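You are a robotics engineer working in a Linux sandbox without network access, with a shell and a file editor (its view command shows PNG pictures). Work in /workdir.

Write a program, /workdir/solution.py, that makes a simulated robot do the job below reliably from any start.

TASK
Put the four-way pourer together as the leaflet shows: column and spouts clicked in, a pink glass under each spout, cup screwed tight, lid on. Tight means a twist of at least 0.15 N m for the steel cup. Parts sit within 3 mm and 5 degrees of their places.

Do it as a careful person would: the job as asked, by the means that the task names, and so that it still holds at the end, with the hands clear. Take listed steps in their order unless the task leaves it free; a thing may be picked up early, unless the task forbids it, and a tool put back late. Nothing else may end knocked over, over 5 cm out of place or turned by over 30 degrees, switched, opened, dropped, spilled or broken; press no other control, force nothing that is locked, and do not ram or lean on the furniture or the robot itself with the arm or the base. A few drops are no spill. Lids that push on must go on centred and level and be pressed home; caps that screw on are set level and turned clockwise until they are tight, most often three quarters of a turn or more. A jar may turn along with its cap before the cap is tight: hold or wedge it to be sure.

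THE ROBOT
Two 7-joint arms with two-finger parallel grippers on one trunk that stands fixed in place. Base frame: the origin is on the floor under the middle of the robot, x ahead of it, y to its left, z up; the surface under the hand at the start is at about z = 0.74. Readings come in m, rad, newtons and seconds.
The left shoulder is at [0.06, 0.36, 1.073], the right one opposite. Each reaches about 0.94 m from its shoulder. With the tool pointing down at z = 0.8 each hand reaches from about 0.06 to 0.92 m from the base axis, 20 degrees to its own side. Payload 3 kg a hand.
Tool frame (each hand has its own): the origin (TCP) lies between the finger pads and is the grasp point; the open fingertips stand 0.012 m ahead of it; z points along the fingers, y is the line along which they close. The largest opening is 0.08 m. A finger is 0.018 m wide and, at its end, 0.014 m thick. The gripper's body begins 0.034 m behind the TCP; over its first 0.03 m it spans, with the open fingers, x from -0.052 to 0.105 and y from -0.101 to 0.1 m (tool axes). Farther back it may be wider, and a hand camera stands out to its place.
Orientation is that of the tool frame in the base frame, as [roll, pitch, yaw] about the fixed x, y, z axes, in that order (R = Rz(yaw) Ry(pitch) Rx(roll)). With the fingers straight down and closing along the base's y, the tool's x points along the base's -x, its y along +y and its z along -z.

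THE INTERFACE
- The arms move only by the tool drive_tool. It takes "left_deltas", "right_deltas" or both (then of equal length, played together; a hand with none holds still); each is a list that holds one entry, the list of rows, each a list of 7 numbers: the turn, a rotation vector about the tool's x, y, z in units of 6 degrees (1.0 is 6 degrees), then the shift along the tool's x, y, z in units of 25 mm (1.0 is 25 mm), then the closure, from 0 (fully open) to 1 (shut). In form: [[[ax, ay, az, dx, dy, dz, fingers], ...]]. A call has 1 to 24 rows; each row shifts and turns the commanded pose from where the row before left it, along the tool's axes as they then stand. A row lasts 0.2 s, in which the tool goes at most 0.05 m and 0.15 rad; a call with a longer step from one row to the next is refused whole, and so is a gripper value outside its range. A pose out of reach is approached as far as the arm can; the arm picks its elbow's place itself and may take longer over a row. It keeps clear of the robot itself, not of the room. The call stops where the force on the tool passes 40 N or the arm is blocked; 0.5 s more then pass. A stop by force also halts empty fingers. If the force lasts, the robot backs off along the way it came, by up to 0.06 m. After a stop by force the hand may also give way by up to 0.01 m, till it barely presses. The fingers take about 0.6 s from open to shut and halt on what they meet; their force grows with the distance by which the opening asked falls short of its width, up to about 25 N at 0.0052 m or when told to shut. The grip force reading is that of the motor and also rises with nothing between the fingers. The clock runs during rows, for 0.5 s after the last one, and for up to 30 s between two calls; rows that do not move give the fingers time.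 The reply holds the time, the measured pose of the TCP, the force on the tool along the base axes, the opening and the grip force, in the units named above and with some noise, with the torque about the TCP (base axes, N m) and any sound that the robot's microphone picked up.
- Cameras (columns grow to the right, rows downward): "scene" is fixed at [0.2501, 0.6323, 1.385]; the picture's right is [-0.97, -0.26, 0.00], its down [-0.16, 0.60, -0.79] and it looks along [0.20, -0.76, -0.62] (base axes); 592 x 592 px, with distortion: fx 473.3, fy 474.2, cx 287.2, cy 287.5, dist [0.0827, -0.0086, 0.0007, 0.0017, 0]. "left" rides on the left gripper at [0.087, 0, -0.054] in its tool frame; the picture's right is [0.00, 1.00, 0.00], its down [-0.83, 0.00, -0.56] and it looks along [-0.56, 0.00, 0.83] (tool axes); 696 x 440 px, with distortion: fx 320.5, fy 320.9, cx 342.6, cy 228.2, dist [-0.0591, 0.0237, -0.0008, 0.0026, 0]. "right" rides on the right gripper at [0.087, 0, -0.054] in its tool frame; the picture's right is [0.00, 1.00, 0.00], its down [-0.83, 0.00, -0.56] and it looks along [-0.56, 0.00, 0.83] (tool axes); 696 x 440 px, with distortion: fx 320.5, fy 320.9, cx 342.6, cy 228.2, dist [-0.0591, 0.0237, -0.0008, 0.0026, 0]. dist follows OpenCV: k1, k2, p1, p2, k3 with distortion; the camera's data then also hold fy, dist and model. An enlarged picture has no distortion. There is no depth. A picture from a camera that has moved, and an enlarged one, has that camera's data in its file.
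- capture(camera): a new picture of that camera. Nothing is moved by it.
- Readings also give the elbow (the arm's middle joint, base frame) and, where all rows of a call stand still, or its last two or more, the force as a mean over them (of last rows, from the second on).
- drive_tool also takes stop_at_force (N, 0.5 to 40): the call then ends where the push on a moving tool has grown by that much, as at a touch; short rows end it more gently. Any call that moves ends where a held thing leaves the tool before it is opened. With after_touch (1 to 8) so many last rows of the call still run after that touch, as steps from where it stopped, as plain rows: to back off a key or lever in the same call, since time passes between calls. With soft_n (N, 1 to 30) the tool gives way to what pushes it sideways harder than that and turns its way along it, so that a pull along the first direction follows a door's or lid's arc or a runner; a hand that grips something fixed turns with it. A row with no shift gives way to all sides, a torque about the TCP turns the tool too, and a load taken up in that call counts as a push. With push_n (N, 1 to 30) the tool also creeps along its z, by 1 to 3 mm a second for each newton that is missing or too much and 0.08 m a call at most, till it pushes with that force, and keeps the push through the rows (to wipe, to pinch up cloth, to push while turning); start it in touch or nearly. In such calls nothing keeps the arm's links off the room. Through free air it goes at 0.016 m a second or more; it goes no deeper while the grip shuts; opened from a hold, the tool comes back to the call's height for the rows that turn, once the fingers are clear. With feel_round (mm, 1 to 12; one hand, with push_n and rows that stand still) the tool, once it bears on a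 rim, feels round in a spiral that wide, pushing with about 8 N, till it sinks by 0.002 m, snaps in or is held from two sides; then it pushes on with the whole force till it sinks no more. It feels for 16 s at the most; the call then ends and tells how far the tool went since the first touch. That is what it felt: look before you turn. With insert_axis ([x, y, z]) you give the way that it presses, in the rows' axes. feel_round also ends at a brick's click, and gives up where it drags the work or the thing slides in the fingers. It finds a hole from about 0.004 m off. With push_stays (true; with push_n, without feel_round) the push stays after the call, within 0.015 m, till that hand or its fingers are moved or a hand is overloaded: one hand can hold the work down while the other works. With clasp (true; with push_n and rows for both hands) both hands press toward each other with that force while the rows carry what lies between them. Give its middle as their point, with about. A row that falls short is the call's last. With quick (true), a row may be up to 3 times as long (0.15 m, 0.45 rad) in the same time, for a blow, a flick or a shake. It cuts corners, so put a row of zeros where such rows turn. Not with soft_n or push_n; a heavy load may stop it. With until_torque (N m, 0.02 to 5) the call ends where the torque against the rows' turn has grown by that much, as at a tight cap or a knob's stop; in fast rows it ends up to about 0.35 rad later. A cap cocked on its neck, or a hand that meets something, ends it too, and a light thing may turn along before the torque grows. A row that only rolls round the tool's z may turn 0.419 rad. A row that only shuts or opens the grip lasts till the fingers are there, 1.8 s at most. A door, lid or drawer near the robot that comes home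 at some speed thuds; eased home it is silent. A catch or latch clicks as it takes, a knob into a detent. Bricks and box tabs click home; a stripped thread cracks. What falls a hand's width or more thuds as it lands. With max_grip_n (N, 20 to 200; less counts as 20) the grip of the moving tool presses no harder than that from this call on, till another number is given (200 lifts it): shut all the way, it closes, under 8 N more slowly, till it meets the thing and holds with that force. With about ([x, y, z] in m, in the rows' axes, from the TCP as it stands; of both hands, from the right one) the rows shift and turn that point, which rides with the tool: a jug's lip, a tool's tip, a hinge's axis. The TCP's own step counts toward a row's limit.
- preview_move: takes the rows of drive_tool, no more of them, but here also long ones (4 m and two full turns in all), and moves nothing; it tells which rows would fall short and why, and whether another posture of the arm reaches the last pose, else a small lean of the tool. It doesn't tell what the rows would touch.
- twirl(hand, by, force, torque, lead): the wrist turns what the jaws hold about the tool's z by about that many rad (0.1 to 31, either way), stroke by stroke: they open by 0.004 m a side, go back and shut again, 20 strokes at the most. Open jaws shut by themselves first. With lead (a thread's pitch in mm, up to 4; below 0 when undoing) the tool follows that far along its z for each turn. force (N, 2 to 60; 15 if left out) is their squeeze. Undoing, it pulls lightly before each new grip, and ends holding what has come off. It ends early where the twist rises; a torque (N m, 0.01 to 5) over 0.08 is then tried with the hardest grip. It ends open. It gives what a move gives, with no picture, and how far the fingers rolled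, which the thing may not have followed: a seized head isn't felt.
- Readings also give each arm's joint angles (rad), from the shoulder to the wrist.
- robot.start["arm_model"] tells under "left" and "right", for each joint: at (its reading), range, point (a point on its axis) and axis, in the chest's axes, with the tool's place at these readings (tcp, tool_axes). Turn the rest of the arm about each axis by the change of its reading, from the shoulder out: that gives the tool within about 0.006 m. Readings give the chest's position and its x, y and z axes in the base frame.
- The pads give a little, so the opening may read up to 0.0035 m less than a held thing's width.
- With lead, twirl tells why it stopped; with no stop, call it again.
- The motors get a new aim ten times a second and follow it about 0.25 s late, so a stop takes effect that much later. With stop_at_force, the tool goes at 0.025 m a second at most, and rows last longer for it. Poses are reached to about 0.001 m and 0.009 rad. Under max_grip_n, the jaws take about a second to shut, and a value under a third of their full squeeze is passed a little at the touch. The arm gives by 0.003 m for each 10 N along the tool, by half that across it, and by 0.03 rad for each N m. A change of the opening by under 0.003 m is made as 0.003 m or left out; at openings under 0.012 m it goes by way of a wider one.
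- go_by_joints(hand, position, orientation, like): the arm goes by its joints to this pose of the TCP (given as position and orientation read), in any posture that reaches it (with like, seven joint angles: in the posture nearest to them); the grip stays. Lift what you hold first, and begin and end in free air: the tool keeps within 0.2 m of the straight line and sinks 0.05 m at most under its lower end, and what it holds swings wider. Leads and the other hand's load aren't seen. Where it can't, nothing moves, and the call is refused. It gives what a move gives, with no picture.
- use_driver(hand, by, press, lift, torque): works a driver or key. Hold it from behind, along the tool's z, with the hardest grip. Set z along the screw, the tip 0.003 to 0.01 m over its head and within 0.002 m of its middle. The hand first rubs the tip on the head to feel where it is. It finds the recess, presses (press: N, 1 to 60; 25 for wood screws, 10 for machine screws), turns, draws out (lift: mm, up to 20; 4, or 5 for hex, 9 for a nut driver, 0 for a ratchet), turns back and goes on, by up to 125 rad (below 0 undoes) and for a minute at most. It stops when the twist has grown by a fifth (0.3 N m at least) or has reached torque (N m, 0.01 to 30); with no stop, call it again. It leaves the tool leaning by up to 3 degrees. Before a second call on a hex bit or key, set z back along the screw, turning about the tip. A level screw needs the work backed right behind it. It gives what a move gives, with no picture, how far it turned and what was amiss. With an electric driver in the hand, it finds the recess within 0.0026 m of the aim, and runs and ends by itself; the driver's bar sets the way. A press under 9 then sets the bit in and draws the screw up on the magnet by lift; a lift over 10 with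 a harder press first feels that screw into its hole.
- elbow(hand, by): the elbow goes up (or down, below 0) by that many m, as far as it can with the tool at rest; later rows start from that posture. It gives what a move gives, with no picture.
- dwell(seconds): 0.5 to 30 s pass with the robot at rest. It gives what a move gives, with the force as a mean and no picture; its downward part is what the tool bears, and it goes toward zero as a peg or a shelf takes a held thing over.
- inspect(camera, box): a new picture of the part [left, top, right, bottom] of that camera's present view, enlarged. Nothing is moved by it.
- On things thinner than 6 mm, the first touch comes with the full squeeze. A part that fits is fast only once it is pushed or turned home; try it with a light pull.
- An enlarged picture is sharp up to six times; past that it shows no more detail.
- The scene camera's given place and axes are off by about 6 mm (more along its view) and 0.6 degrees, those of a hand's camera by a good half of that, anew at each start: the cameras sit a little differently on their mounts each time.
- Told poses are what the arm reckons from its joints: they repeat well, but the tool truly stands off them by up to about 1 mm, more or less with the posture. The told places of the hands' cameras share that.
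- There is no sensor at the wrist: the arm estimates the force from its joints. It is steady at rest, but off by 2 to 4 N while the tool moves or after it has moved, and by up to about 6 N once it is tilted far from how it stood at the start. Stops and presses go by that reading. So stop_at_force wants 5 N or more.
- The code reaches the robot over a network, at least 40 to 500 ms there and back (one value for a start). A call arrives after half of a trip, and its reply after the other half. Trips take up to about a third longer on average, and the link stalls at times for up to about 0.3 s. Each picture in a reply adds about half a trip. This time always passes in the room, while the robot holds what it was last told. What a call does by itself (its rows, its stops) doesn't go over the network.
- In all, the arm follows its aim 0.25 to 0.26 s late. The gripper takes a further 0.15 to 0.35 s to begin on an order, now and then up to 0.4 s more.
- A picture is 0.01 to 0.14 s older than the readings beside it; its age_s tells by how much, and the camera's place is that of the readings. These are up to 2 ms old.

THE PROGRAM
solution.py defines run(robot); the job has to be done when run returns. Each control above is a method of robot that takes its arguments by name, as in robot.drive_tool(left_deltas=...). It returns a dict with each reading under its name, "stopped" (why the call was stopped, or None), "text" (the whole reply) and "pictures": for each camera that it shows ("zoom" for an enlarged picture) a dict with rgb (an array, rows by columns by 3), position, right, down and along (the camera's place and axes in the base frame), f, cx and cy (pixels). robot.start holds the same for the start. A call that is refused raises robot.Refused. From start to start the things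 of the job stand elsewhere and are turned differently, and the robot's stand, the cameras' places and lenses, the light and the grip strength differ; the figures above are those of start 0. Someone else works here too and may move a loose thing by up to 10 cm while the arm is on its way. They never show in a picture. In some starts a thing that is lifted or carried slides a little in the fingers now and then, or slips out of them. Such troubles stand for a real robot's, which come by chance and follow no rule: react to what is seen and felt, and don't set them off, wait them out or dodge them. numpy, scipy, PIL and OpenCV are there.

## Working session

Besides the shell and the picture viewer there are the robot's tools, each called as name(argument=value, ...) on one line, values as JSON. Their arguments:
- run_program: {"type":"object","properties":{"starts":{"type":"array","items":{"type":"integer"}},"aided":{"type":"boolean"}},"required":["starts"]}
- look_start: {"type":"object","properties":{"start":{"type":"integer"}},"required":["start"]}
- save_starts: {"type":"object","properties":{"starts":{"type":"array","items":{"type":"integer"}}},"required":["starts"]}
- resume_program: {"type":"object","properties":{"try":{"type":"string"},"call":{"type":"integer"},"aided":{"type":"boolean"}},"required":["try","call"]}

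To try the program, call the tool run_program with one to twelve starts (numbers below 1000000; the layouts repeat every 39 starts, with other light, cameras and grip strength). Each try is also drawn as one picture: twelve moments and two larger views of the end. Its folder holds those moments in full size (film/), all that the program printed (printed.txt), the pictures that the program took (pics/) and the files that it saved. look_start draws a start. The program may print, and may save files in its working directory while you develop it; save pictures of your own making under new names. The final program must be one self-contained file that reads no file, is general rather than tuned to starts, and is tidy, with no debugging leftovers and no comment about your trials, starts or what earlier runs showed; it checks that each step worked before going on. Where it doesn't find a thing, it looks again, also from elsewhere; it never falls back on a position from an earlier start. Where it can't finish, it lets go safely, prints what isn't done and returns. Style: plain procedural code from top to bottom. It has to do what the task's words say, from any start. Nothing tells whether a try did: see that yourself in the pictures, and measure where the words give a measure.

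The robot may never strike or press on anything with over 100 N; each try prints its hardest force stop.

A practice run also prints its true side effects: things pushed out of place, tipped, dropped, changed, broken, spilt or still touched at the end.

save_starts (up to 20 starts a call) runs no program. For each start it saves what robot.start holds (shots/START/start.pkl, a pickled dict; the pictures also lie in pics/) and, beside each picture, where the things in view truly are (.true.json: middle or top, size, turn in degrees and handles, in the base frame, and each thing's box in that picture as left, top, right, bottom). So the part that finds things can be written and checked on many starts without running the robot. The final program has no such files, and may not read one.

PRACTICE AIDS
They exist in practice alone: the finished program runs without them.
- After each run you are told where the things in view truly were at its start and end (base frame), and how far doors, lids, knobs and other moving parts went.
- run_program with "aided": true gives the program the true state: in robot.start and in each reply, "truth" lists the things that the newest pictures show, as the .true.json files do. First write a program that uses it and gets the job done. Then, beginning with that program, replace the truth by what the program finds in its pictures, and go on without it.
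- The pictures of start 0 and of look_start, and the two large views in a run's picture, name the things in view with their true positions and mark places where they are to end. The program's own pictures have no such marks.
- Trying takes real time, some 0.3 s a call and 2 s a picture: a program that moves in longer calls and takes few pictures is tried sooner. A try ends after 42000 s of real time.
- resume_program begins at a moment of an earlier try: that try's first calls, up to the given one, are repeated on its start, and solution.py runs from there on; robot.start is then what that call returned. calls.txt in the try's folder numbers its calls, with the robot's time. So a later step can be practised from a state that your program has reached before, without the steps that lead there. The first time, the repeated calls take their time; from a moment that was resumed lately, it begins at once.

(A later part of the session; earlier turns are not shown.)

```bash
cd /workdir/dev && cat src/60_plan.py
```

```text
# ---------------------------------------------------------------- choosing places and grips

# For each part: what it sits on, where (mm), how far above that it first meets it (mm), and how far the grip may lean.
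SEATS = {"column": ("foot", [(0, 0, 22.3)], 20, 12),
         "glass": ("foot", [(x, y, 14) for x, y in OUTLETS], 8, 45),
         "cross": ("column", [(0, 0, 88)], 23, 12),
         "cup": ("cross", [(0, 0, 12)], 11, 3),
         "spout": ("cross", [(x, y, -7) for x, y in OUTLETS], 19, 25),
         "lid": ("cup", [(0, 0, 62)], 8, 12)}
RACKED = {"column": [(30, 0, 6)], "spout": [(x, y, 7) for x, y in RACK_HOLES]}
LYING_TILT = {"column": 90, "glass": 86, "cup": 73, "spout": 91}
SPREAD = 12 * MM
CARRY_COST = 3


def next_kind(job):
    """The kind of part that the leaflet asks for next."""
    built = [thing["kind"] for thing in job["things"] if thing["home"] == "foot"]
    return next((kind for kind, count in WANTED.items() if built.count(kind) < count), None)


def places_on(job, kind, mover, base_kind, spots, entry, lean, home):
    """The places for a kind of part on a base, but for those that another part than the mover has."""
    base = the(job, base_kind)
    poses = [base["pose"] @ shift(*MM * np.array(spot)) for spot in spots]
    return [{"pose": pose, "base": base, "entry": entry * MM, "lean": lean, "home": home} for pose in poses
            if all(norm((other["pose"] - pose)[:, 3]) > 15 * MM for other in of_kind(obstacles(job, mover), kind))]


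def seats_for(job, kind, mover=None):
    return places_on(job, kind, mover, *SEATS[kind], "foot") if kind == next_kind(job) else []


def rack_places(job, kind, mover=None):
    return places_on(job, kind, mover, "rack", RACKED.get(kind, []), 19, 180, "rack")


def table_places(job, thing, tilt):
    """Places to rest a thing at a tilt, on the emptiest spots of the table that the arms reach well."""
    table, kind = the(job, "table"), thing["kind"]
    spots = apply(table["pose"], np.mgrid[-0.25:0.1:0.02, -0.39:0.36:0.02, :1].reshape(3, -1).T)
    others = np.vstack([points_of(other)[::4] for other in obstacles(job, table, thing)])
    room = np.minimum(norm(spots[:, None, :2] - others[:, :2], axis=2).min(axis=1), 0.16)
    merit = np.where(room > SHAPES[kind]["radius"] + 15 * MM, room - 0.1 * norm(spots[:, :2] - [0.5, 0], axis=1), -1)
    headings = range(0, 360, 30) if tilt else [0] if kind in ROUND else [0, 30, 60]
    places = []
    while merit.max() > -1 and len(places) < 6 * len(headings):
        spot = spots[merit.argmax()]
        merit[norm(spots - spot, axis=1) < 0.11] = -1
        places += [{"pose": shift(*spot) @ turn("z", heading) @ resting(kind, tilt), "base": table,
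                    "entry": 6 * MM, "lean": 180, "home": None} for heading in headings]
    return places


def grip_spots(kind, lean):
    """Where to hold a part with the tool leaning so far from its top: x, z and the width there (mm), and a cost."""
    slant, aside = abs(lean), 7.5 * np.sign(lean) * (20 < abs(lean) < 160)
    if slant > 105:
        return {"glass": [(0, 35 - slant / 8, 40, 0)],
                "cup": [(0, 6, 36, 0)],
                "spout": [(aside, 19.5, 18, 0)],
                "lid": [(0.6 * aside, 7, 58, 0)]}[kind]
    return {"column": [(aside, 80, 24, 0)],
            "glass": [(0, 54 - slant / 8, 44.5, 0)],
            "cross": [(x, 15.5 + slant / 20, 26, cost) for x, cost in ((28, 0), (-28, 0.5), (44, 2)) if slant <= 30],
            "cup": [(0, np.interp(slant, [0, 45, 60, 105], [43, 55, 56, 47]), 56, 0)],
            "spout": [(aside, 35.5 if slant <= 60 else 28, 18, 0)],
            "lid": [(0, 25.5 + slant / 20, 15.5, 0)] if slant <= 45 else []}[kind]


def grips_for(thing):
    """The ways to hold a part: the tool's pose in the part's frame, the width between the fingers, and a cost."""
    slants = [0, 10, 20, 30, 45, 60, 75, 90, 105] + ([120, 135, 160, 180] if tilt_of(thing["pose"]) > 120 else [])
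    return [{"tool": shift(x * MM, 0, z * MM) @ turn("y", lean) @ DOWN, "width": width * MM, "rough": False,
             "cost": cost + abs(lean) / 40}
            for lean in np.unique(np.outer([-1, 1], slants)) for x, z, width, cost in grip_spots(thing["kind"], lean)]


def rough_grips(thing):
    """Grips from above that close any way round, to fetch a part that lies in a tight spot."""
    corners = apply(thing["pose"], np.vstack([hull_of(solid) for solid in SHAPES[thing["kind"]]["solids"]]))
    grips, points, core = [], np.linspace(corners[::2], corners[1::2], 12).reshape(-1, 3), core_of(thing)
    skews = {"spout": range(0, 180, 5), "cup": range(-20, 21, 10)}.get(thing["kind"], (0, 90))
    for heading in heading_of(thing["pose"][:, 2]) + np.add.outer((0, 180), skews).ravel():
        for aside, lean in ((0, 0), (-2.5, 0), (2.5, 0), (-5, 0), (5, 0), (0, -20), (0, 20), (0, -35), (0, 35)):
            tool = shift(*core) @ turn("z", heading) @ turn("y", lean) @ shift(aside * MM, 0, 6.7 * MM) @ DOWN
            local = apply(inv(tool), points)
            span = local[np.abs(local[:, 0]) < 13 * MM, 1]
            if len(span) and 10 * MM < np.ptp(span) < FULL_OPENING - 8 * MM:
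                grips.append({"tool": inv(thing["pose"]) @ tool @ shift(y=(span.min() + span.max()) / 2),
                              "width": 4 * MM * round(np.ptp(span) / MM / 4), "rough": True,
                              "cost": 8 + abs(aside) / 2 + abs(lean) / 10})
    return grips


def alike(kind, pose):
    """The poses in which a part looks just the same and has its y level."""
    if not is_lying(pose):
        return np.array([pose @ turn("z", angle) for angle in np.arange(0, 360, 22.5 if kind in ROUND else 90)])
    angle = heading_of(pose[2, :2])
    angle = angle if kind in ROUND else 90 * round(angle / 90)
    return np.array([pose @ turn("z", angle), pose @ turn("z", angle + 180)])


def rate_holds(job, hand, thing, places, grips):
    """For each place and grip: the least cost of holding the thing there, and its pose for that."""
    things, form = obstacles(job, thing), SHAPES[thing["kind"]]
    options = [alike(thing["kind"], place["pose"]) for place in places]
    holds = [(i, j, pose) for i, place in enumerate(places) for j, grip in enumerate(grips)
             if 180 - tilt_of(grip["tool"]) <= place["lean"] and not (grip["rough"] and place["home"])
             for pose in options[i] if pose[2] @ grip["tool"][:, 2] < -0.4]
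    costs, poses = np.full((len(places), len(grips)), np.inf), np.zeros((len(places), len(grips), 4, 4))
    for width in {grips[j]["width"] for _, j, _ in holds}:
        some = [hold for hold in holds if grips[hold[1]]["width"] == width]
        tools = np.array([pose @ grips[j]["tool"] for _, j, pose in some])
        middles = np.array([apply(pose, form["middle"]) for _, _, pose in some])
        rated = rate_poses(job, hand, tools, width + SPREAD, things, 0.5 * MM, HOVER) \
            + 3 * out_of_sight(job, hand, shift(z=HOVER / 2) @ tools, middles, things)
        for (i, j, pose), cost in zip(some, rated):
            if cost < costs[i, j]:
                costs[i, j], poses[i, j] = cost, pose
    return costs, poses


def plan_carry(job, thing, grips, goals, stops=()):
    """The first carry of the cheapest way to one of the goals, with new grips at the stops; None if there is none."""
    if not goals:
        return None
    places = [dict(thing, lean=180)] + list(goals) + list(stops)
    if thing["hand"]:
        grips = grips + [{"tool": inv(thing["in_hand"]), "width": thing["width"], "rough": False, "cost": 0}]
    ways, costs, poses = [], [], []
    for hand in HANDS:
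        taking, taken = rate_holds(job, hand, thing, places[:1], grips)
        if thing["hand"]:
            taking[0] = [0 if hand == thing["hand"] and grip is grips[-1] else np.inf for grip in grips]
        useful = np.flatnonzero(np.isfinite(taking[0]) | bool(stops))
        putting, put = rate_holds(job, hand, thing, places[1:], [grips[j] for j in useful])
        ways += [(hand, grips[j]) for j in useful]
        costs.append(np.r_[taking[:, useful], putting] + [(grips[j]["cost"] + CARRY_COST) / 2 for j in useful])
        poses.append(np.r_[taken[:, useful], put])
    costs, poses = np.hstack(costs), np.hstack(poses)
    carries = (costs[:, None] + costs[None]).min(axis=2, initial=np.inf)
    to_go = np.full(len(places), np.inf)
    to_go[1:1 + len(goals)] = 0
    for _ in range(3):
        to_go[1:] = np.minimum(to_go, (carries + to_go).min(axis=1))[1:]
    best = (carries[0] + to_go).argmin()
    if np.isinf(carries[0, best] + to_go[best]):
        return None
    way = (costs[0] + costs[best]).argmin()
    return {"cost": carries[0, best] + to_go[best], "thing": thing, "hand": ways[way][0], "grip": ways[way][1],
            "from": poses[0, way], "to": dict(places[best], pose=poses[best, way])}


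def best_grips(job, thing, grips):
    """Of the grips, the few by which either hand takes a thing most easily."""
    best = []
    for hand in HANDS:
        costs = rate_holds(job, hand, thing, [dict(thing, lean=180)], grips)[0][0] + [grip["cost"] for grip in grips]
        best += [grips[j] for j in np.argsort(costs)[:3] if np.isfinite(costs[j])]
    return best


def plan_move(job, thing):
    """The next carry that gets a part to its seat, if that is due, or else stands it ready."""
    kind, grips = thing["kind"], grips_for(thing)
    if kind == "lid" and tilt_of(thing["pose"]) > 40:
        return plan_carry(job, thing, grips, table_places(job, thing, 80))  # From its edge it falls the right way up.
    ready = rack_places(job, kind, thing) or table_places(job, thing, 0)
    goals = seats_for(job, kind, thing) or ready
    plan = plan_carry(job, thing, grips, goals)
    if plan and plan["cost"] < (16 if kind == "spout" else 10):
        return plan
    if is_lying(thing["pose"]) and not thing["hand"]:
        grips += best_grips(job, thing, rough_grips(thing))
    lying = table_places(job, thing, LYING_TILT[kind]) if kind in LYING_TILT else []
    return plan_carry(job, thing, grips, goals, lying if goals is ready else lying + ready)


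def plan_aside(job, thing):
    """A carry that takes a part to the rack or, resting as it did, to a roomy spot elsewhere."""
    pose = thing["origin"] if thing["hand"] else thing["pose"]
    places = rack_places(job, thing["kind"], thing) if thing["hand"] else []
    if tilt_of(pose) > 20 or thing["kind"] not in RACKED:
        places += [place for place in table_places(job, thing, round(tilt_of(pose))) if apart(place["pose"], pose) > 0.1]
    return plan_carry(job, thing, grips_for(thing), places)


def choose_carry(job):
    """What to carry next.

    Lying parts are stood up early, while the pourer is low enough to reach them. A held part that has balked twice
    is put down to be gripped anew. If no part that is due can be carried, one that is in the way is cleared off.
    """
    due = next_kind(job)
    loose = [thing for thing in job["things"] if thing["kind"] in WANTED and thing["home"] != "foot"]
    held = [thing for thing in loose if thing["hand"]]
    lying = [thing for thing in loose if tilt_of(thing["pose"]) > 20 and due != "column"]
    for thing in held or sorted(lying, key=lambda t: apart(t["pose"], the(job, "foot")["pose"])) + of_kind(loose, due):
        plan = held and thing["balks"] > 1 and plan_aside(job, thing) or plan_move(job, thing)
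        if not plan and (held or tilt_of(thing["pose"]) > 20):
            plan = plan_aside(job, thing)
        if plan:
            return plan
    for thing in [thing for thing in loose if not held and not thing["home"]]:
        without = dict(job, things=obstacles(job, thing))
        if any(plan_move(without, other) for other in of_kind(loose, due) if other is not thing):
            plan = plan_aside(job, thing)
            if plan:
                return plan
    raise RuntimeError("there is no way to carry the %s" % (held[0]["kind"] if held else due))
```

```bash
cd /workdir/dev && cat src/70_handle.py
```

```text
# ---------------------------------------------------------------- handling the parts

PUSHES = {"column": (14, 22, 30, 30, 34), "spout": (14, 22, 30, 30, 34), "lid": (22, 30)}
ENTERED = {"column": 10, "glass": 4.5, "cross": 5, "cup": 8, "spout": 8, "lid": 4.5}
HARDEST_PUSH = 30
GIVE = 0.3 * MM
TIGHT = 0.3
PITCH = 1.25
HALF_THREAD = 12


def balk(thing, why, patience=0):
    """Count a step that has to be planned anew. More of them than the patience bears are a trouble."""
    thing["balks"] += 1
    if thing["balks"] > patience:
        raise RuntimeError("the %s %s" % (thing["kind"], why))


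def pick_up(job, plan):
    thing, hand, grip = plan["thing"], plan["hand"], plan["grip"]
    thing.update(pose=plan["from"], home=None)
    log("PICK", thing["kind"], hand, plan["cost"], "lean", round(180 - tilt_of(grip["tool"])), "tilt", round(180 - tilt_of(thing["pose"] @ grip["tool"])), grip["width"], core_of(thing), "to", plan["to"]["base"]["kind"])
    call_up(job, hand)
    set_fingers(job, hand, FULL_OPENING)
    travel(job, hand, shift(z=HOVER) @ thing["pose"] @ grip["tool"])
    if not examine(job, thing, hand):
        lose(job, thing, "isn't where it was")
    if differ(thing["pose"], plan["from"]):
        return balk(thing, "looks different from each side", 2)
    set_fingers(job, hand, grip["width"] + SPREAD)
    align(job, hand, shift(z=HOVER / 2) @ thing["pose"] @ grip["tool"])
    if drive(job, hand, thing["pose"] @ grip["tool"], touch=12) and differ(job["aim"][hand], thing["pose"] @ grip["tool"]):
        lose(job, thing, "has something in the hand's way")
    if abs(set_fingers(job, hand, 0) + MM - grip["width"]) > (grip["width"] - 6 * MM if grip["rough"] else 4 * MM):
        log("width", job["reading"][hand + "_width"])
        lose(job, thing, "wasn't between the fingers")
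    in_hand = inv(tool_pose(job, hand)) @ thing["pose"]
    centred = shift(y=inv(grip["tool"])[1, 3] - in_hand[1, 3]) @ in_hand
    thing.update(hand=hand, in_hand=centred, width=grip["width"], origin=thing["pose"], balks=0)
    drive(job, hand, shift(z=50 * MM) @ job["aim"][hand], stride=12 * MM)
    log("  lifted", job["reading"][hand + "_width"], job["reading"][hand + "_gripper_force"])


def has_slid(job, thing, views):
    """Correct where a thing sits in the fingers, and tell whether that has changed much."""
    tool, before = tool_pose(job, thing["hand"]), thing["in_hand"]
    views = [dict(view, screens=view["screens"][:1]) for view in views]
    eye = job["mount"][thing["hand"]][:3, 3] - apply(before, SHAPES[thing["kind"]]["middle"])
    facing, lever = tool @ turn("y", -np.degrees(np.arctan2(eye[2], eye[0]))), tool[:3, :3] @ before[:3, 3]
    pose, share = refit(job, thing, views, leeway((0.3, 1, 0), (0, 0.3, 1), facing, lever),
                        leeway((0.3, 3, 0), (2, 0.3, 10), turn("z", heading_of(tool[:, 1]) - 90), lever))
    log("  inhand", st(before, inv(tool) @ pose), share, told(job, thing, pose))
    if share > GLIMPSED:
        thing.update(pose=pose, in_hand=inv(tool) @ pose)
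    return differ(before, thing["in_hand"])


def press(job, hand, force, **options):
    """Push straight down for a while, then ease off. Force beyond the robot's own pushes comes from the arm's give."""
    down = -tool_pose(job, hand)[2, :3]
    play(job, hand, np.zeros((14, 6)), push_n=min(force, HARDEST_PUSH), insert_axis=down.tolist(), **options)
    if force > HARDEST_PUSH and not job["snapped"]:
        log("    before", job["reading"][hand + "_wrist_force"])
        play(job, hand, [np.r_[0, 0, 0, down * (force - HARDEST_PUSH) * GIVE / ROW_SHIFT]])
    log("    force", job["reading"][hand + "_wrist_force"])
    align(job, hand, tool_pose(job, hand))


def screw_tight(job, cup):
    """Turn the held cup down its thread till it is tight. If it jams early, undo it again and return False."""
    hand, rolled = cup["hand"], 0.0
    for _ in range(5):
        reply = take_reading(job, hand, job["robot"].twirl(hand=hand, by=20, force=15, torque=TIGHT, lead=PITCH))
        rolled += reply["fingers rolled"]
        if "torque asked for" in (reply["stopped"] or ""):
            if rolled < HALF_THREAD:
                take_reading(job, hand, job["robot"].twirl(hand=hand, by=-rolled - 1, force=15, lead=-PITCH))
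            return rolled >= HALF_THREAD
    job["troubles"] = MOST_TROUBLES
    lose(job, cup, "doesn't get tight")


def seat(job, thing, goal, place):
    """Lower a held part into its place, feeling for it if need be, fasten it, and tell whether that worked."""
    hand, kind = thing["hand"], thing["kind"]
    entered = goal[2, 3] + ENTERED[kind] * MM
    job["snapped"] = False
    drive(job, hand, shift(z=-10 * MM) @ goal @ inv(thing["in_hand"]), stride=2 * MM, touch=7)
    log("  down", st(goal, thing["pose"]), job["reading"][hand + "_wrist_force"])
    if not place["home"]:
        return True
    if thing["pose"][2, 3] > (goal[2, 3] + 2 * MM if place["home"] == "rack" else entered) and not job["snapped"]:
        press(job, hand, 8, feel_round=4)
        log("  felt", st(goal, thing["pose"]), job["reading"][hand + "_wrist_force"])
    if thing["pose"][2, 3] > entered + 2 * MM * (kind == "lid") and not job["snapped"]:
        return False
    if place["home"] != "foot" or kind not in FASTENED:
        return True
    if kind == "cup":
        return screw_tight(job, thing)
    for force in PUSHES[kind]:
        if not job["snapped"]:
            press(job, hand, force, soft_n=2)
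    log("  pressed", st(goal, thing["pose"]), job["snapped"])
    return job["snapped"] or kind == "lid" and thing["pose"][2, 3] < goal[2, 3] + 2 * MM


def put_down(job, thing, place):
    hand, base, spot = thing["hand"], place["base"], inv(place["base"]["pose"]) @ place["pose"]
    log(" PUT", thing["kind"], base["kind"], "tilt", round(180 - tilt_of(place["pose"] @ inv(thing["in_hand"]))), place["pose"][:3, 3])
    over = shift(z=max(place["entry"], 19 * MM) + 18 * MM) @ place["pose"] @ inv(thing["in_hand"])
    if base["kind"] == "column":  # From right above, the cross hides the column.
        beside = np.array([over @ shift(y=y * MM) for y in (45, -45)])
        over = beside[rate_poses(job, hand, beside, thing["width"], obstacles(job), MM).argmin()]
    call_up(job, hand)
    travel(job, hand, over)
    focus = np.r_[around(points_of(thing), 5 * MM), around(place["pose"][:3, 3], 25 * MM)]
    views = [look(job, hand), look(job, hand, focus)]
    if has_slid(job, thing, views):
        return balk(thing, "keeps sliding in the fingers", 3)
    goal = sight(job, base, views) @ spot if place["home"] else place["pose"]
    align(job, hand, shift(z=place["entry"] + 4 * MM) @ goal @ inv(thing["in_hand"]))
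    if not seat(job, thing, goal, place):
        balk(thing, "doesn't go into its place")
    thing.update(hand=None, pose=goal, home=place["home"], balks=0)
    set_fingers(job, hand, thing["width"] + SPREAD)
    drive(job, hand, shift(z=HOVER) @ job["aim"][hand], stride=20 * MM)
    if place["home"] == "foot" and thing["kind"] in CLICKS + ("cup",):
        return
    if not examine(job, thing, hand, GLIMPSED) or place["home"] and apart(thing["pose"], goal) > 5 * MM:
        lose(job, thing, "didn't stay where it was put")
    if place["home"] and thing["kind"] != "cross":
        thing["pose"] = base["pose"] @ spot


# ---------------------------------------------------------------- the job

MOST_TROUBLES = 10
MOST_CARRIES = 80


def back_off(job):
    """After a trouble: empty fingers open, and both hands rise clear."""
    for hand in HANDS:
        if not held_by(job, hand):
            set_fingers(job, hand, job["reading"][hand + "_width"] + SPREAD)
        if tool_pose(job, hand)[2, 3] < TABLE_TOP + 0.24:
            drive(job, hand, shift(z=HOVER) @ tool_pose(job, hand), touch=15)


def retire(job):
    """Put back what is still held, and draw both hands away."""
    for _ in range(3):
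        try:
            back_off(job)
            for thing in [thing for thing in job["things"] if thing["hand"]]:
                place = {"pose": thing["origin"], "base": the(job, "table"), "entry": 20 * MM, "home": None}
                put_down(job, thing, place)
            if not any(thing["hand"] for thing in job["things"]):
                for hand in sorted(HANDS, key=lambda hand: -apart(job["aim"][hand], WAITING[hand])):
                    travel(job, hand, WAITING[hand])
                return
        except (RuntimeError, job["robot"].Refused) as trouble:
            print("Trouble:", trouble)


def run(robot):
    job = {"robot": robot, "reading": robot.start, "things": [], "troubles": 0, "surveyed": False, "snapped": False, "foot_known": True,
           "ill_tried": [], "bound_for": np.eye(4),
           "closure": dict.fromkeys(HANDS, 0.0), "mount": dict.fromkeys(HANDS, CAMERA_MOUNT),
           "optics": {hand: make_view(robot.start["pictures"][hand], None) for hand in HANDS}}
    job["aim"] = {hand: tool_pose(job, hand) for hand in HANDS}
    job["pedestals"] = pedestal_balls(job)
    job["waiting"] = {hand: solve_arm(job, hand, WAITING[hand][None])[0] for hand in HANDS}
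    for _ in range(MOST_CARRIES):
        if not next_kind(job) or job["troubles"] > MOST_TROUBLES:
            break
        log(checkpoint(job))
        try:
            if job.pop("upset", False):
                back_off(job)
            if not job["surveyed"]:
                survey(job)
            if not job["foot_known"]:
                find_foot(job)
            if any(missing(job, kind) for kind in WANTED):
                take_stock(job)
            plan = choose_carry(job)
            if not plan["thing"]["hand"]:
                pick_up(job, plan)
            if plan["thing"]["hand"]:
                put_down(job, plan["thing"], plan["to"])
        except (RuntimeError, robot.Refused) as trouble:
            print("Trouble:", trouble)
            log("TROUBLE", trouble)
            job["ill_tried"].append(job["bound_for"])
            job.update(troubles=job["troubles"] + 1, upset=True)
    retire(job)
    print("The pourer is complete." if not next_kind(job) else "Not done: the %s and all after it." % next_kind(job))
```

```bash
cd /workdir/dev && cat src/00_head.py src/10_frames.py src/12_consts.py src/20_shapes.py src/25_parts.py src/30_arms.py
```

```text
import cv2
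import numpy as np
from numpy.linalg import inv, norm
from scipy.ndimage import gaussian_filter1d, maximum_filter, maximum_filter1d
from scipy.optimize import least_squares
from scipy.spatial.transform import Rotation

MM = 0.001
HANDS = ("left", "right")
TABLE_TOP = 0.74
FULL_OPENING = 0.08
ROW_TURN, ROW_SHIFT = np.radians(6), 25 * MM
PIXEL_MIDDLE = 0.5
CORNERS = [(1, 1), (-1, 1), (-1, -1), (1, -1)]
SIDES = [(1, 0), (0, 1), (-1, 0), (0, -1)]
REST_POSTURE = np.array([0, 0, 0, 2.0, 0, 1.14, -0.785])
LEAST_BEND = np.array([-9, -9, -9, 0.62, -9, -9, -9])
ROOMY = 40 * MM
BERTH = {"leaflet": 8 * MM}
BULK = {"spout": 2, "cup": 2, "column": 1}
WANTED = {"column": 1, "glass": 4, "cross": 1, "cup": 1, "spout": 4, "lid": 1}
ROUND = ("glass", "cup", "spout", "lid")
CLICKS = ("column", "spout")
FASTENED = {"column": 1.7, "cup": 5.7, "spout": 2, "lid": 4}
HOVER = 60 * MM
SAG = 65 * MM
SEEN = 0.4
GLIMPSED = 0.3
HINTED = 0.25
FURNITURE = ("table", "leaflet", "rack")


# ---------------------------------------------------------------- frames

def frame(position=(0, 0, 0), axes=None):
    pose = np.eye(4)
    pose[:3, 3] = position
    if axes is not None:
        pose[:3, :3] = axes
    return pose


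def turn(axis, degrees):
    return frame(axes=Rotation.from_euler(axis, degrees, degrees=True).as_matrix())


def shift(x=0.0, y=0.0, z=0.0):
    return frame((x, y, z))


def apply(pose, points):
    return points @ pose[:3, :3].T + pose[:3, 3]


def unit(vectors):
    return vectors / (norm(vectors, axis=-1, keepdims=True) + 1e-12)


def nudged(pose, step):
    """The pose turned about its own origin by step[:3] and shifted by step[3:] (base axes)."""
    return frame(pose[:3, 3] + step[3:], Rotation.from_rotvec(step[:3]).as_matrix() @ pose[:3, :3])


def step_between(start, end):
    """The step that nudged() needs to get from start to end."""
    swing = Rotation.from_matrix(end[:3, :3] @ start[:3, :3].T).as_rotvec()
    return np.r_[swing, end[:3, 3] - start[:3, 3]]


def differ(first, second):
    change = step_between(first, second)
    return norm(change[3:]) > 4 * MM or norm(change[:3]) > 0.08


def tilt_of(pose):
    return np.degrees(np.arccos(np.clip(pose[2, 2], -1, 1)))


def is_lying(pose):
    return 20 < tilt_of(pose) < 160


def heading_of(vector):
    return np.degrees(np.arctan2(vector[1], vector[0]))


def apart(first, second):
    """Level distance between two poses."""
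    return norm(first[:2, 3] - second[:2, 3])


DOWN = turn("y", 180)
CAMERA_MOUNT = frame((0.0865, 0, -0.0535)) @ turn("y", -34.28) @ turn("z", 90)
WAITING = {"left": shift(0.26, 0.62, 1.0) @ turn("z", 45) @ DOWN, "right": shift(0.31, -0.38, 1.15) @ DOWN}
CROSSING = {"left": shift(0.45, 0.20, 1.10) @ DOWN, "right": shift(0.45, -0.24, 1.10) @ DOWN}


# ---------------------------------------------------------------- shapes (given in mm)
# A shape has solids, which hide things and are in the way, and wires, the edges that it shows.

def box(half_x, half_y, bottom, top, x=0, y=0):
    return {"low": MM * np.array([x - half_x, y - half_y, bottom]),
            "high": MM * np.array([x + half_x, y + half_y, top])}


def cone(bottom, top, bottom_radius, top_radius):
    widest = max(bottom_radius, top_radius)
    return dict(box(widest, widest, bottom, top), radii=MM * np.array([bottom_radius, top_radius]))


def hull_of(solid, grow=0.0):
    """Points round the bottom and the top of a solid, grown by so much."""
    low, high = solid["low"] - grow, solid["high"] + grow
    if "radii" not in solid:
        return np.array(np.meshgrid(*zip(low, high))).reshape(3, -1).T
    return np.array([(radius * np.cos(angle), radius * np.sin(angle), z) for angle in np.arange(16) * np.pi / 8
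                     for radius, z in zip(solid["radii"] + grow, (low[2], high[2]))])


def line(*corners):
    return [MM * np.array(corners, float)]


def ring(radius, z, x=0, y=0):
    angles = np.linspace(0, 2 * np.pi, 97)
    return line(*[(x + radius * np.cos(a), y + radius * np.sin(a), z) for a in angles])


def oblong(half_x, half_y, z, x=0, y=0):
    return line(*[(x + a * half_x, y + b * half_y, z) for a, b in CORNERS + CORNERS[:1]])


def uprights(half_x, half_y, bottom, top, x=0, y=0):
    return [line((x + a * half_x, y + b * half_y, bottom), (x + a * half_x, y + b * half_y, top))[0]
            for a, b in CORNERS]


def shape(solids, wires, spacing, clear=False):
    """Sample the wires every so many mm, with the way that they run there."""
    points, ways = [], []
    for wire in wires:
        legs = np.diff(wire, axis=0)
        run_up = np.r_[0, np.cumsum(norm(legs, axis=1))]
        count = max(2, int(run_up[-1] / (spacing * MM)))
        at = (np.arange(count) + 0.5) / count * run_up[-1]
        leg = np.searchsorted(run_up, at) - 1
        points.append(wire[leg] + unit(legs[leg]) * (at - run_up[leg])[:, None])
        ways.append(unit(legs[leg]))
    low = np.min([solid["low"] for solid in solids], axis=0)
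    high = np.max([solid["high"] for solid in solids], axis=0)
    return {"solids": solids, "points": np.vstack(points), "ways": np.vstack(ways), "clear": clear,
            "spacing": spacing * MM, "middle": (low + high) / 2, "radius": norm(high - low) / 2}


def cross_wires(z):
    corners = [(a * c + b * s, b * c - a * s, z) for c, s in SIDES for a, b in [(13, 13), (74, 13), (74, -13)]]
    return line(*corners, corners[0])


def rings(radius, z, places):
    return [ring(radius, z, x, y)[0] for x, y in places]


OUTLETS = [(60 * a, 60 * b) for a, b in SIDES]
RACK_HOLES = [(-35, 46 * k) for k in (-1.5, -0.5, 0.5, 1.5)]
NEAR_SIDE = box(100, 450, -30, 7, x=-450)
WALLS = [box(700, 100, -700, 1200, y=-558), box(100, 700, -700, 1200, x=458)]
SHAPES = {
    "table": shape([box(350, 450, -30, 0), NEAR_SIDE] + WALLS, oblong(349.5, 449.5, 0), 10),
    "leaflet": shape([box(148.5, 210, -60, 0, x=148.5)],
                     oblong(148.5, 210, 0, x=148.5) + oblong(43.2, 202, 0, x=138.7) + oblong(131, 67, 0, x=138.7)
                     + oblong(34, 34, 0, x=45.5, y=-134), 8),
    "rack": shape([box(60, 85, 0, 26)], oblong(60, 85, 26) + oblong(60, 85, 0) + rings(5.4, 26, RACK_HOLES), 2.5),
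    "foot": shape([box(90, 90, 0, 22), box(17, 17, 22, 42)],
                  oblong(90, 90, 22) + oblong(17, 17, 42) + oblong(10.45, 10.45, 42) + rings(21.25, 22, OUTLETS), 2.5),
    "column": shape([box(10, 10, 0, 20), box(12, 12, 20, 88), box(8, 8, 88, 98), cone(98, 111, 3.8, 3.8)],
                    oblong(10, 10, 1.5) + uprights(10, 10, 1.5, 20) + oblong(12, 12, 20) + uprights(12, 12, 20, 88)
                    + oblong(12, 12, 88) + uprights(8, 8, 88, 97.8) + oblong(8, 8, 97.8), 1.5),
    "cross": shape([box(74, 13, 0, 12), box(13, 74, 0, 12)],
                   cross_wires(12) + cross_wires(0.3) + oblong(8.5, 8.5, 12) + rings(5, 12, OUTLETS), 2),
    "glass": shape([cone(0, 64, 18.55, 22.8)], ring(22.7, 64) + ring(21.3, 64), 2, clear=True),
    "cup": shape([cone(0, 14, 18, 18), cone(14, 32, 18, 28), cone(32, 70, 28, 28)],
                 ring(18, 0) + ring(18, 14) + ring(27.95, 70) + ring(24.9, 70), 2),
    "spout": shape([cone(0, 3, 3, 4.5), cone(3, 19, 4.5, 4.5), cone(19, 34.5, 8.9, 8.9), cone(34.5, 36, 8.9, 7.4)],
                   ring(3, 0) + ring(8.9, 19) + ring(8.9, 34.5) + ring(7.4, 36), 1),
    "lid": shape([cone(0, 8, 24, 24), cone(8, 11.3, 29, 29), cone(11.3, 27.5, 8, 8)],
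                 ring(28.9, 8) + ring(28.9, 11.3) + ring(8, 11.3) + ring(7.8, 27.5), 2),
}
SHAPES["spare"] = SHAPES["glass"]
SIDE_SHAPES = dict(SHAPES, glass=shape(SHAPES["glass"]["solids"], ring(22.85, 64) + ring(18.7, 2.2) + ring(19.2, 9.5), 2))


def finger_shape(width):
    """The two fingers at an opening (m), in the tool frame."""
    half = width / MM / 2
    steps = [(9, 0, 14.5, -6.5, 11), (10, 8, 20, -13, -6.5), (10.5, 11, 27, -40, -13)]
    return shape([box(x, (outer - inner) / 2, low, high, y=side * (half + (inner + outer) / 2))
                  for x, inner, outer, low, high in steps for side in (-1, 1)], ring(1, 0), 1)


# ---------------------------------------------------------------- reach and clearance

def arm_chain(job, hand, joints):
    """Tool poses, joint points and joint axes for an array of postures."""
    model = job["robot"].start["arm_model"][hand]
    axes_now = np.tile(np.transpose(job["robot"].start["chest axes"]), (len(joints), 1, 1))
    origin = np.array(job["robot"].start["chest position"])
    points, axes = np.empty((2, len(joints), 7, 3))
    for j, (axis, point) in enumerate(zip(unit(np.array(model["axis"])), np.array(model["point"]))):
        points[:, j], axes[:, j] = axes_now @ point + origin, axes_now @ axis
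        skew, angle = np.cross(np.eye(3), axis), (joints[:, j] - model["at"][j])[:, None, None]
        axes_now = axes_now @ (np.eye(3) + np.sin(angle) * skew + (1 - np.cos(angle)) * (skew @ skew))
        origin = points[:, j] - axes_now @ point
    tools = np.tile(np.eye(4), (len(joints), 1, 1))
    tools[:, :3, :3] = axes_now @ np.transpose(model["tool_axes"])
    tools[:, :3, 3] = axes_now @ np.array(model["tcp"]) + origin
    return tools, points, axes


def solve_arm(job, hand, targets, joints=None):
    """Postures for an array of tool poses, and how far (rad) each keeps from the joints' ends.

    From given joints the arm moves as little as it can, as it does in rows; else it keeps its elbow up.
    """
    low, high = np.transpose(job["robot"].start["arm_model"][hand]["range"])
    low = np.maximum(low, LEAST_BEND)
    pull = np.zeros(7)
    if joints is None:
        pull = np.array([0.3, 0.03, 0.3, 0.03, 0.06, 0.02, 0.02])
        joints = np.tile(REST_POSTURE, (len(targets), 1))
        _, points, axes = arm_chain(job, hand, joints[:1])
        out = targets[:, :3, 3] - 0.2 * targets[:, :3, 2] - points[0, 0]
        bearing = np.arctan2(out[:, 1], out[:, 0])
        roll = axes[0, 6, 2] * (np.arctan2(-targets[:, 0, 1], targets[:, 1, 1]) - bearing)
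        joints[:, 0] = axes[0, 0, 2] * bearing
        joints[:, 6] += (roll - joints[:, 6] + np.pi) % (2 * np.pi) - np.pi
    for round_ in range(30 if pull.any() else 10):
        tools, points, axes = arm_chain(job, hand, joints)
        swing = Rotation.from_matrix(targets[:, :3, :3] @ tools[:, :3, :3].swapaxes(1, 2)).as_rotvec()
        error = np.c_[targets[:, :3, 3] - tools[:, :3, 3], 0.3 * swing][..., None]
        rates = np.concatenate([np.cross(axes, tools[:, None, :3, 3] - points), 0.3 * axes], axis=2)
        drift = pull * (REST_POSTURE - joints) + 0.5 * (pull > 0) * (np.clip(joints, low + 0.3, high - 0.3) - joints)
        drift = drift[..., None] * (round_ < 26)
        step = (rates @ np.linalg.solve(rates.swapaxes(1, 2) @ rates + 1e-4 * np.eye(6),
                                        error - rates.swapaxes(1, 2) @ drift) + drift)[..., 0]
        joints = np.clip(joints + step / np.maximum(1, np.abs(step).max(axis=1, keepdims=True) / 0.3), low, high)
    spare = np.minimum(joints - low, high - joints).min(axis=1)
    return joints, np.where(np.abs(error).max(axis=(1, 2)) < 1 * MM, spare, -1.0)


def hand_balls(width):
    """Balls (x, y, z, radius) that cover the hand at an opening (m), in the tool frame."""
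    half = width / MM / 2
    balls = [(x, side * (half + y), z, 4) for side in (-1, 1) for x in (-5, 5) for y in (4, 10.5) for z in (8, 0)]
    balls += [(x, side * (half + y), z, 6) for side in (-1, 1) for x in (-5, 5)
              for y, z in ((12, -9), (17, -18), (21, -27))]
    balls += [(x, y, -45, 11) for x in (-11, 11) for y in np.linspace(-92, 92, 15)]
    balls += [(0, y, z, radius) for y in np.linspace(-80, 80, 7) for z, radius in ((-65, 26), (-92, 30))]
    balls += [(-42, y, z, 13) for y in (-8, 8) for z in (-68, -86)]
    balls += [(92, 0, -74, 23), (65, 0, -88, 12), (45, 0, -96, 12), (-42, 42, -135, 30), (-42, -42, -135, 30)]
    balls += [(0, 0, z, 48) for z in (-140, -175, -210, -245)]
    return MM * np.array(balls)


def place_balls(tools, balls):
    centres = balls[:, :3] @ tools[:, :3, :3].swapaxes(1, 2) + tools[:, None, :3, 3]
    return np.dstack([centres, np.broadcast_to(balls[:, 3], centres.shape[:2])])


def arm_balls(job, hand, joints):
    """Balls that cover elbow, forearm and wrist in an array of postures."""
    _, points, axes = arm_chain(job, hand, joints)
    elbow, wrist = points[:, 3], points[:, 5]
    back = axes[:, 4] * np.sign(((elbow - wrist) * axes[:, 4]).sum(axis=1, keepdims=True))
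    inward = axes[:, 5] * (1 if hand == "right" else -1)
    balls = [(elbow + 0.05 * axes[:, 3], 0.065), (elbow - 0.05 * axes[:, 3], 0.065), (wrist, 0.06),
             (wrist + 0.075 * inward, 0.06), (wrist + 0.1 * back + 0.08 * inward, 0.045),
             (wrist + 0.2 * back + 0.02 * inward, 0.065), (wrist + 0.3 * back, 0.065)]
    return np.stack([np.c_[centre, np.full(len(joints), radius)] for centre, radius in balls], axis=1)


def pedestal_balls(job):
    """Balls that cover both shoulders and the links under them."""
    shoulders = [arm_chain(job, hand, REST_POSTURE[None])[1][0, 1] for hand in HANDS]
    return np.array([np.r_[shoulder - [0, 0, depth], radius] for shoulder in shoulders
                     for depth, radius in ((0, 0.11), (0.13, 0.07), (0.25, 0.08))])


def gaps(balls, things):
    """For each solid of the things and each set of balls, the least distance between them, up to ROOMY."""
    balls = np.ascontiguousarray(np.moveaxis(balls, -1, 0), np.float32)
    low, high = (balls[:3] - balls[3]).min(axis=2).T, (balls[:3] + balls[3]).max(axis=2).T
    found = [np.full(len(low), ROOMY)]
    for thing in things:
        form, middle, back = SHAPES[thing["kind"]], middle_of(thing), np.float32(inv(thing["pose"]))
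        near = norm(np.clip(middle, low, high) - middle, axis=1) < form["radius"] + ROOMY
        x, y, z = np.tensordot(back[:3, :3], balls[:3, near], 1) + back[:3, 3, None, None]
        for solid in form["solids"] if near.any() else []:
            ends = np.float32([solid["low"], solid["high"]]).T
            out = [np.maximum(first - at, at - last) for at, (first, last) in zip((x, y, z), ends)]
            if "radii" in solid:
                out[:2] = [np.sqrt(x * x + y * y) - np.interp(z, ends[2], solid["radii"])]
            gap = (np.sqrt(sum(np.maximum(part, 0) ** 2 for part in out)) - balls[3, near]).min(axis=1)
            found.append(found[0].copy())
            found[-1][near] = np.minimum(gap - BERTH.get(thing["kind"], 0), ROOMY)
    return np.array(found)


def other_hand(hand):
    return "left" if hand == "right" else "right"


def joints_of(job, hand):
    return np.array(job["reading"][hand + "_joint angles"])


def obstacles(job, *left_out):
    return [thing for thing in job["things"] if not thing["hand"] and all(thing is not t for t in left_out)]


def arm_clearance(job, hand, joints, balls, things, other_waits=False):
    """For each posture, the room round the arm and the balls that ride on its tool."""
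    other = other_hand(hand)
    resting = job["waiting"][other] if other_waits else joints_of(job, other)[None]
    theirs = np.r_[arm_balls(job, other, resting)[0], job["pedestals"],
                   place_balls(arm_chain(job, other, resting)[0], hand_balls(0.0)[::-3])[0]]
    arm = arm_balls(job, hand, joints) + [0, 0, 0, 10 * MM]
    ours = np.concatenate([place_balls(arm_chain(job, hand, joints)[0], balls), arm], axis=1)
    large = ours[:, ours[0, :, 3] > 20 * MM, None]
    between = norm(large[..., :3] - theirs[:, :3], axis=-1) - large[..., 3] - theirs[:, 3]
    return np.minimum(gaps(ours, things).min(axis=0), between.min(axis=(1, 2)) - 30 * MM)


def riding_balls(job, hand):
    """Balls that cover the hand as it is now, with what it holds."""
    balls = [hand_balls(job["reading"][hand + "_width"])]
    for thing in job["things"]:
        if thing["hand"] == hand:
            points = outline(SHAPES[thing["kind"]], np.ones(3))[0][::5]
            balls.append(np.c_[apply(thing["in_hand"], points), np.full(len(points), 5 * MM)])
    return np.vstack(balls)


def crowding(room):
    return 8 * MM / np.maximum(room, MM) - 8 * MM / ROOMY


def rate_poses(job, hand, tools, width, things, room, rise=0.0):
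    """A cost for each tool pose; infinite where the arm can't get there from above with that much room."""
    costs = np.full(len(tools), np.inf)
    balls = hand_balls(width)
    able = np.flatnonzero(gaps(place_balls(tools, balls), things).min(axis=0) >= room)
    if len(able):
        lifted = [shift(z=z) @ tools[able] for z in np.unique(rise * np.array([0, 0.2, 0.5, 1]))]
        by_hand = gaps(np.hstack([place_balls(poses, balls) for poses in lifted]), things)
        above, spare_above = solve_arm(job, hand, lifted[-1])
        joints, spare = solve_arm(job, hand, lifted[0], above)
        spare = np.minimum(spare, spare_above)
        by_arm = np.min([arm_clearance(job, hand, q, balls[-4:], things, True) for q in (joints, above)], axis=0)
        cost = crowding(by_hand).sum(axis=0) + crowding(by_arm) + 0.15 / np.maximum(spare, 0.01) \
            + 0.1 * (joints[:, [0, 2, 4]] ** 2).sum(axis=1) + 0.05 * np.abs(joints[:, 6] - joints_of(job, hand)[6])
        costs[able] = np.where((spare > 0.04) & (by_hand.min(axis=0) >= room) & (by_arm >= 10 * MM), cost, np.inf)
    for tried in job["ill_tried"]:
        costs += 12 * ((norm(tools[:, :3, :3] - tried[:3, :3], axis=(1, 2)) < 0.7)
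                       & (norm(tools[:, :2, 3] - tried[:2, 3], axis=1) < 0.03))
    return np.where(norm(tools[:, :2, 3] - WAITING[other_hand(hand)][:2, 3], axis=1) > 0.22, costs, np.inf)
```

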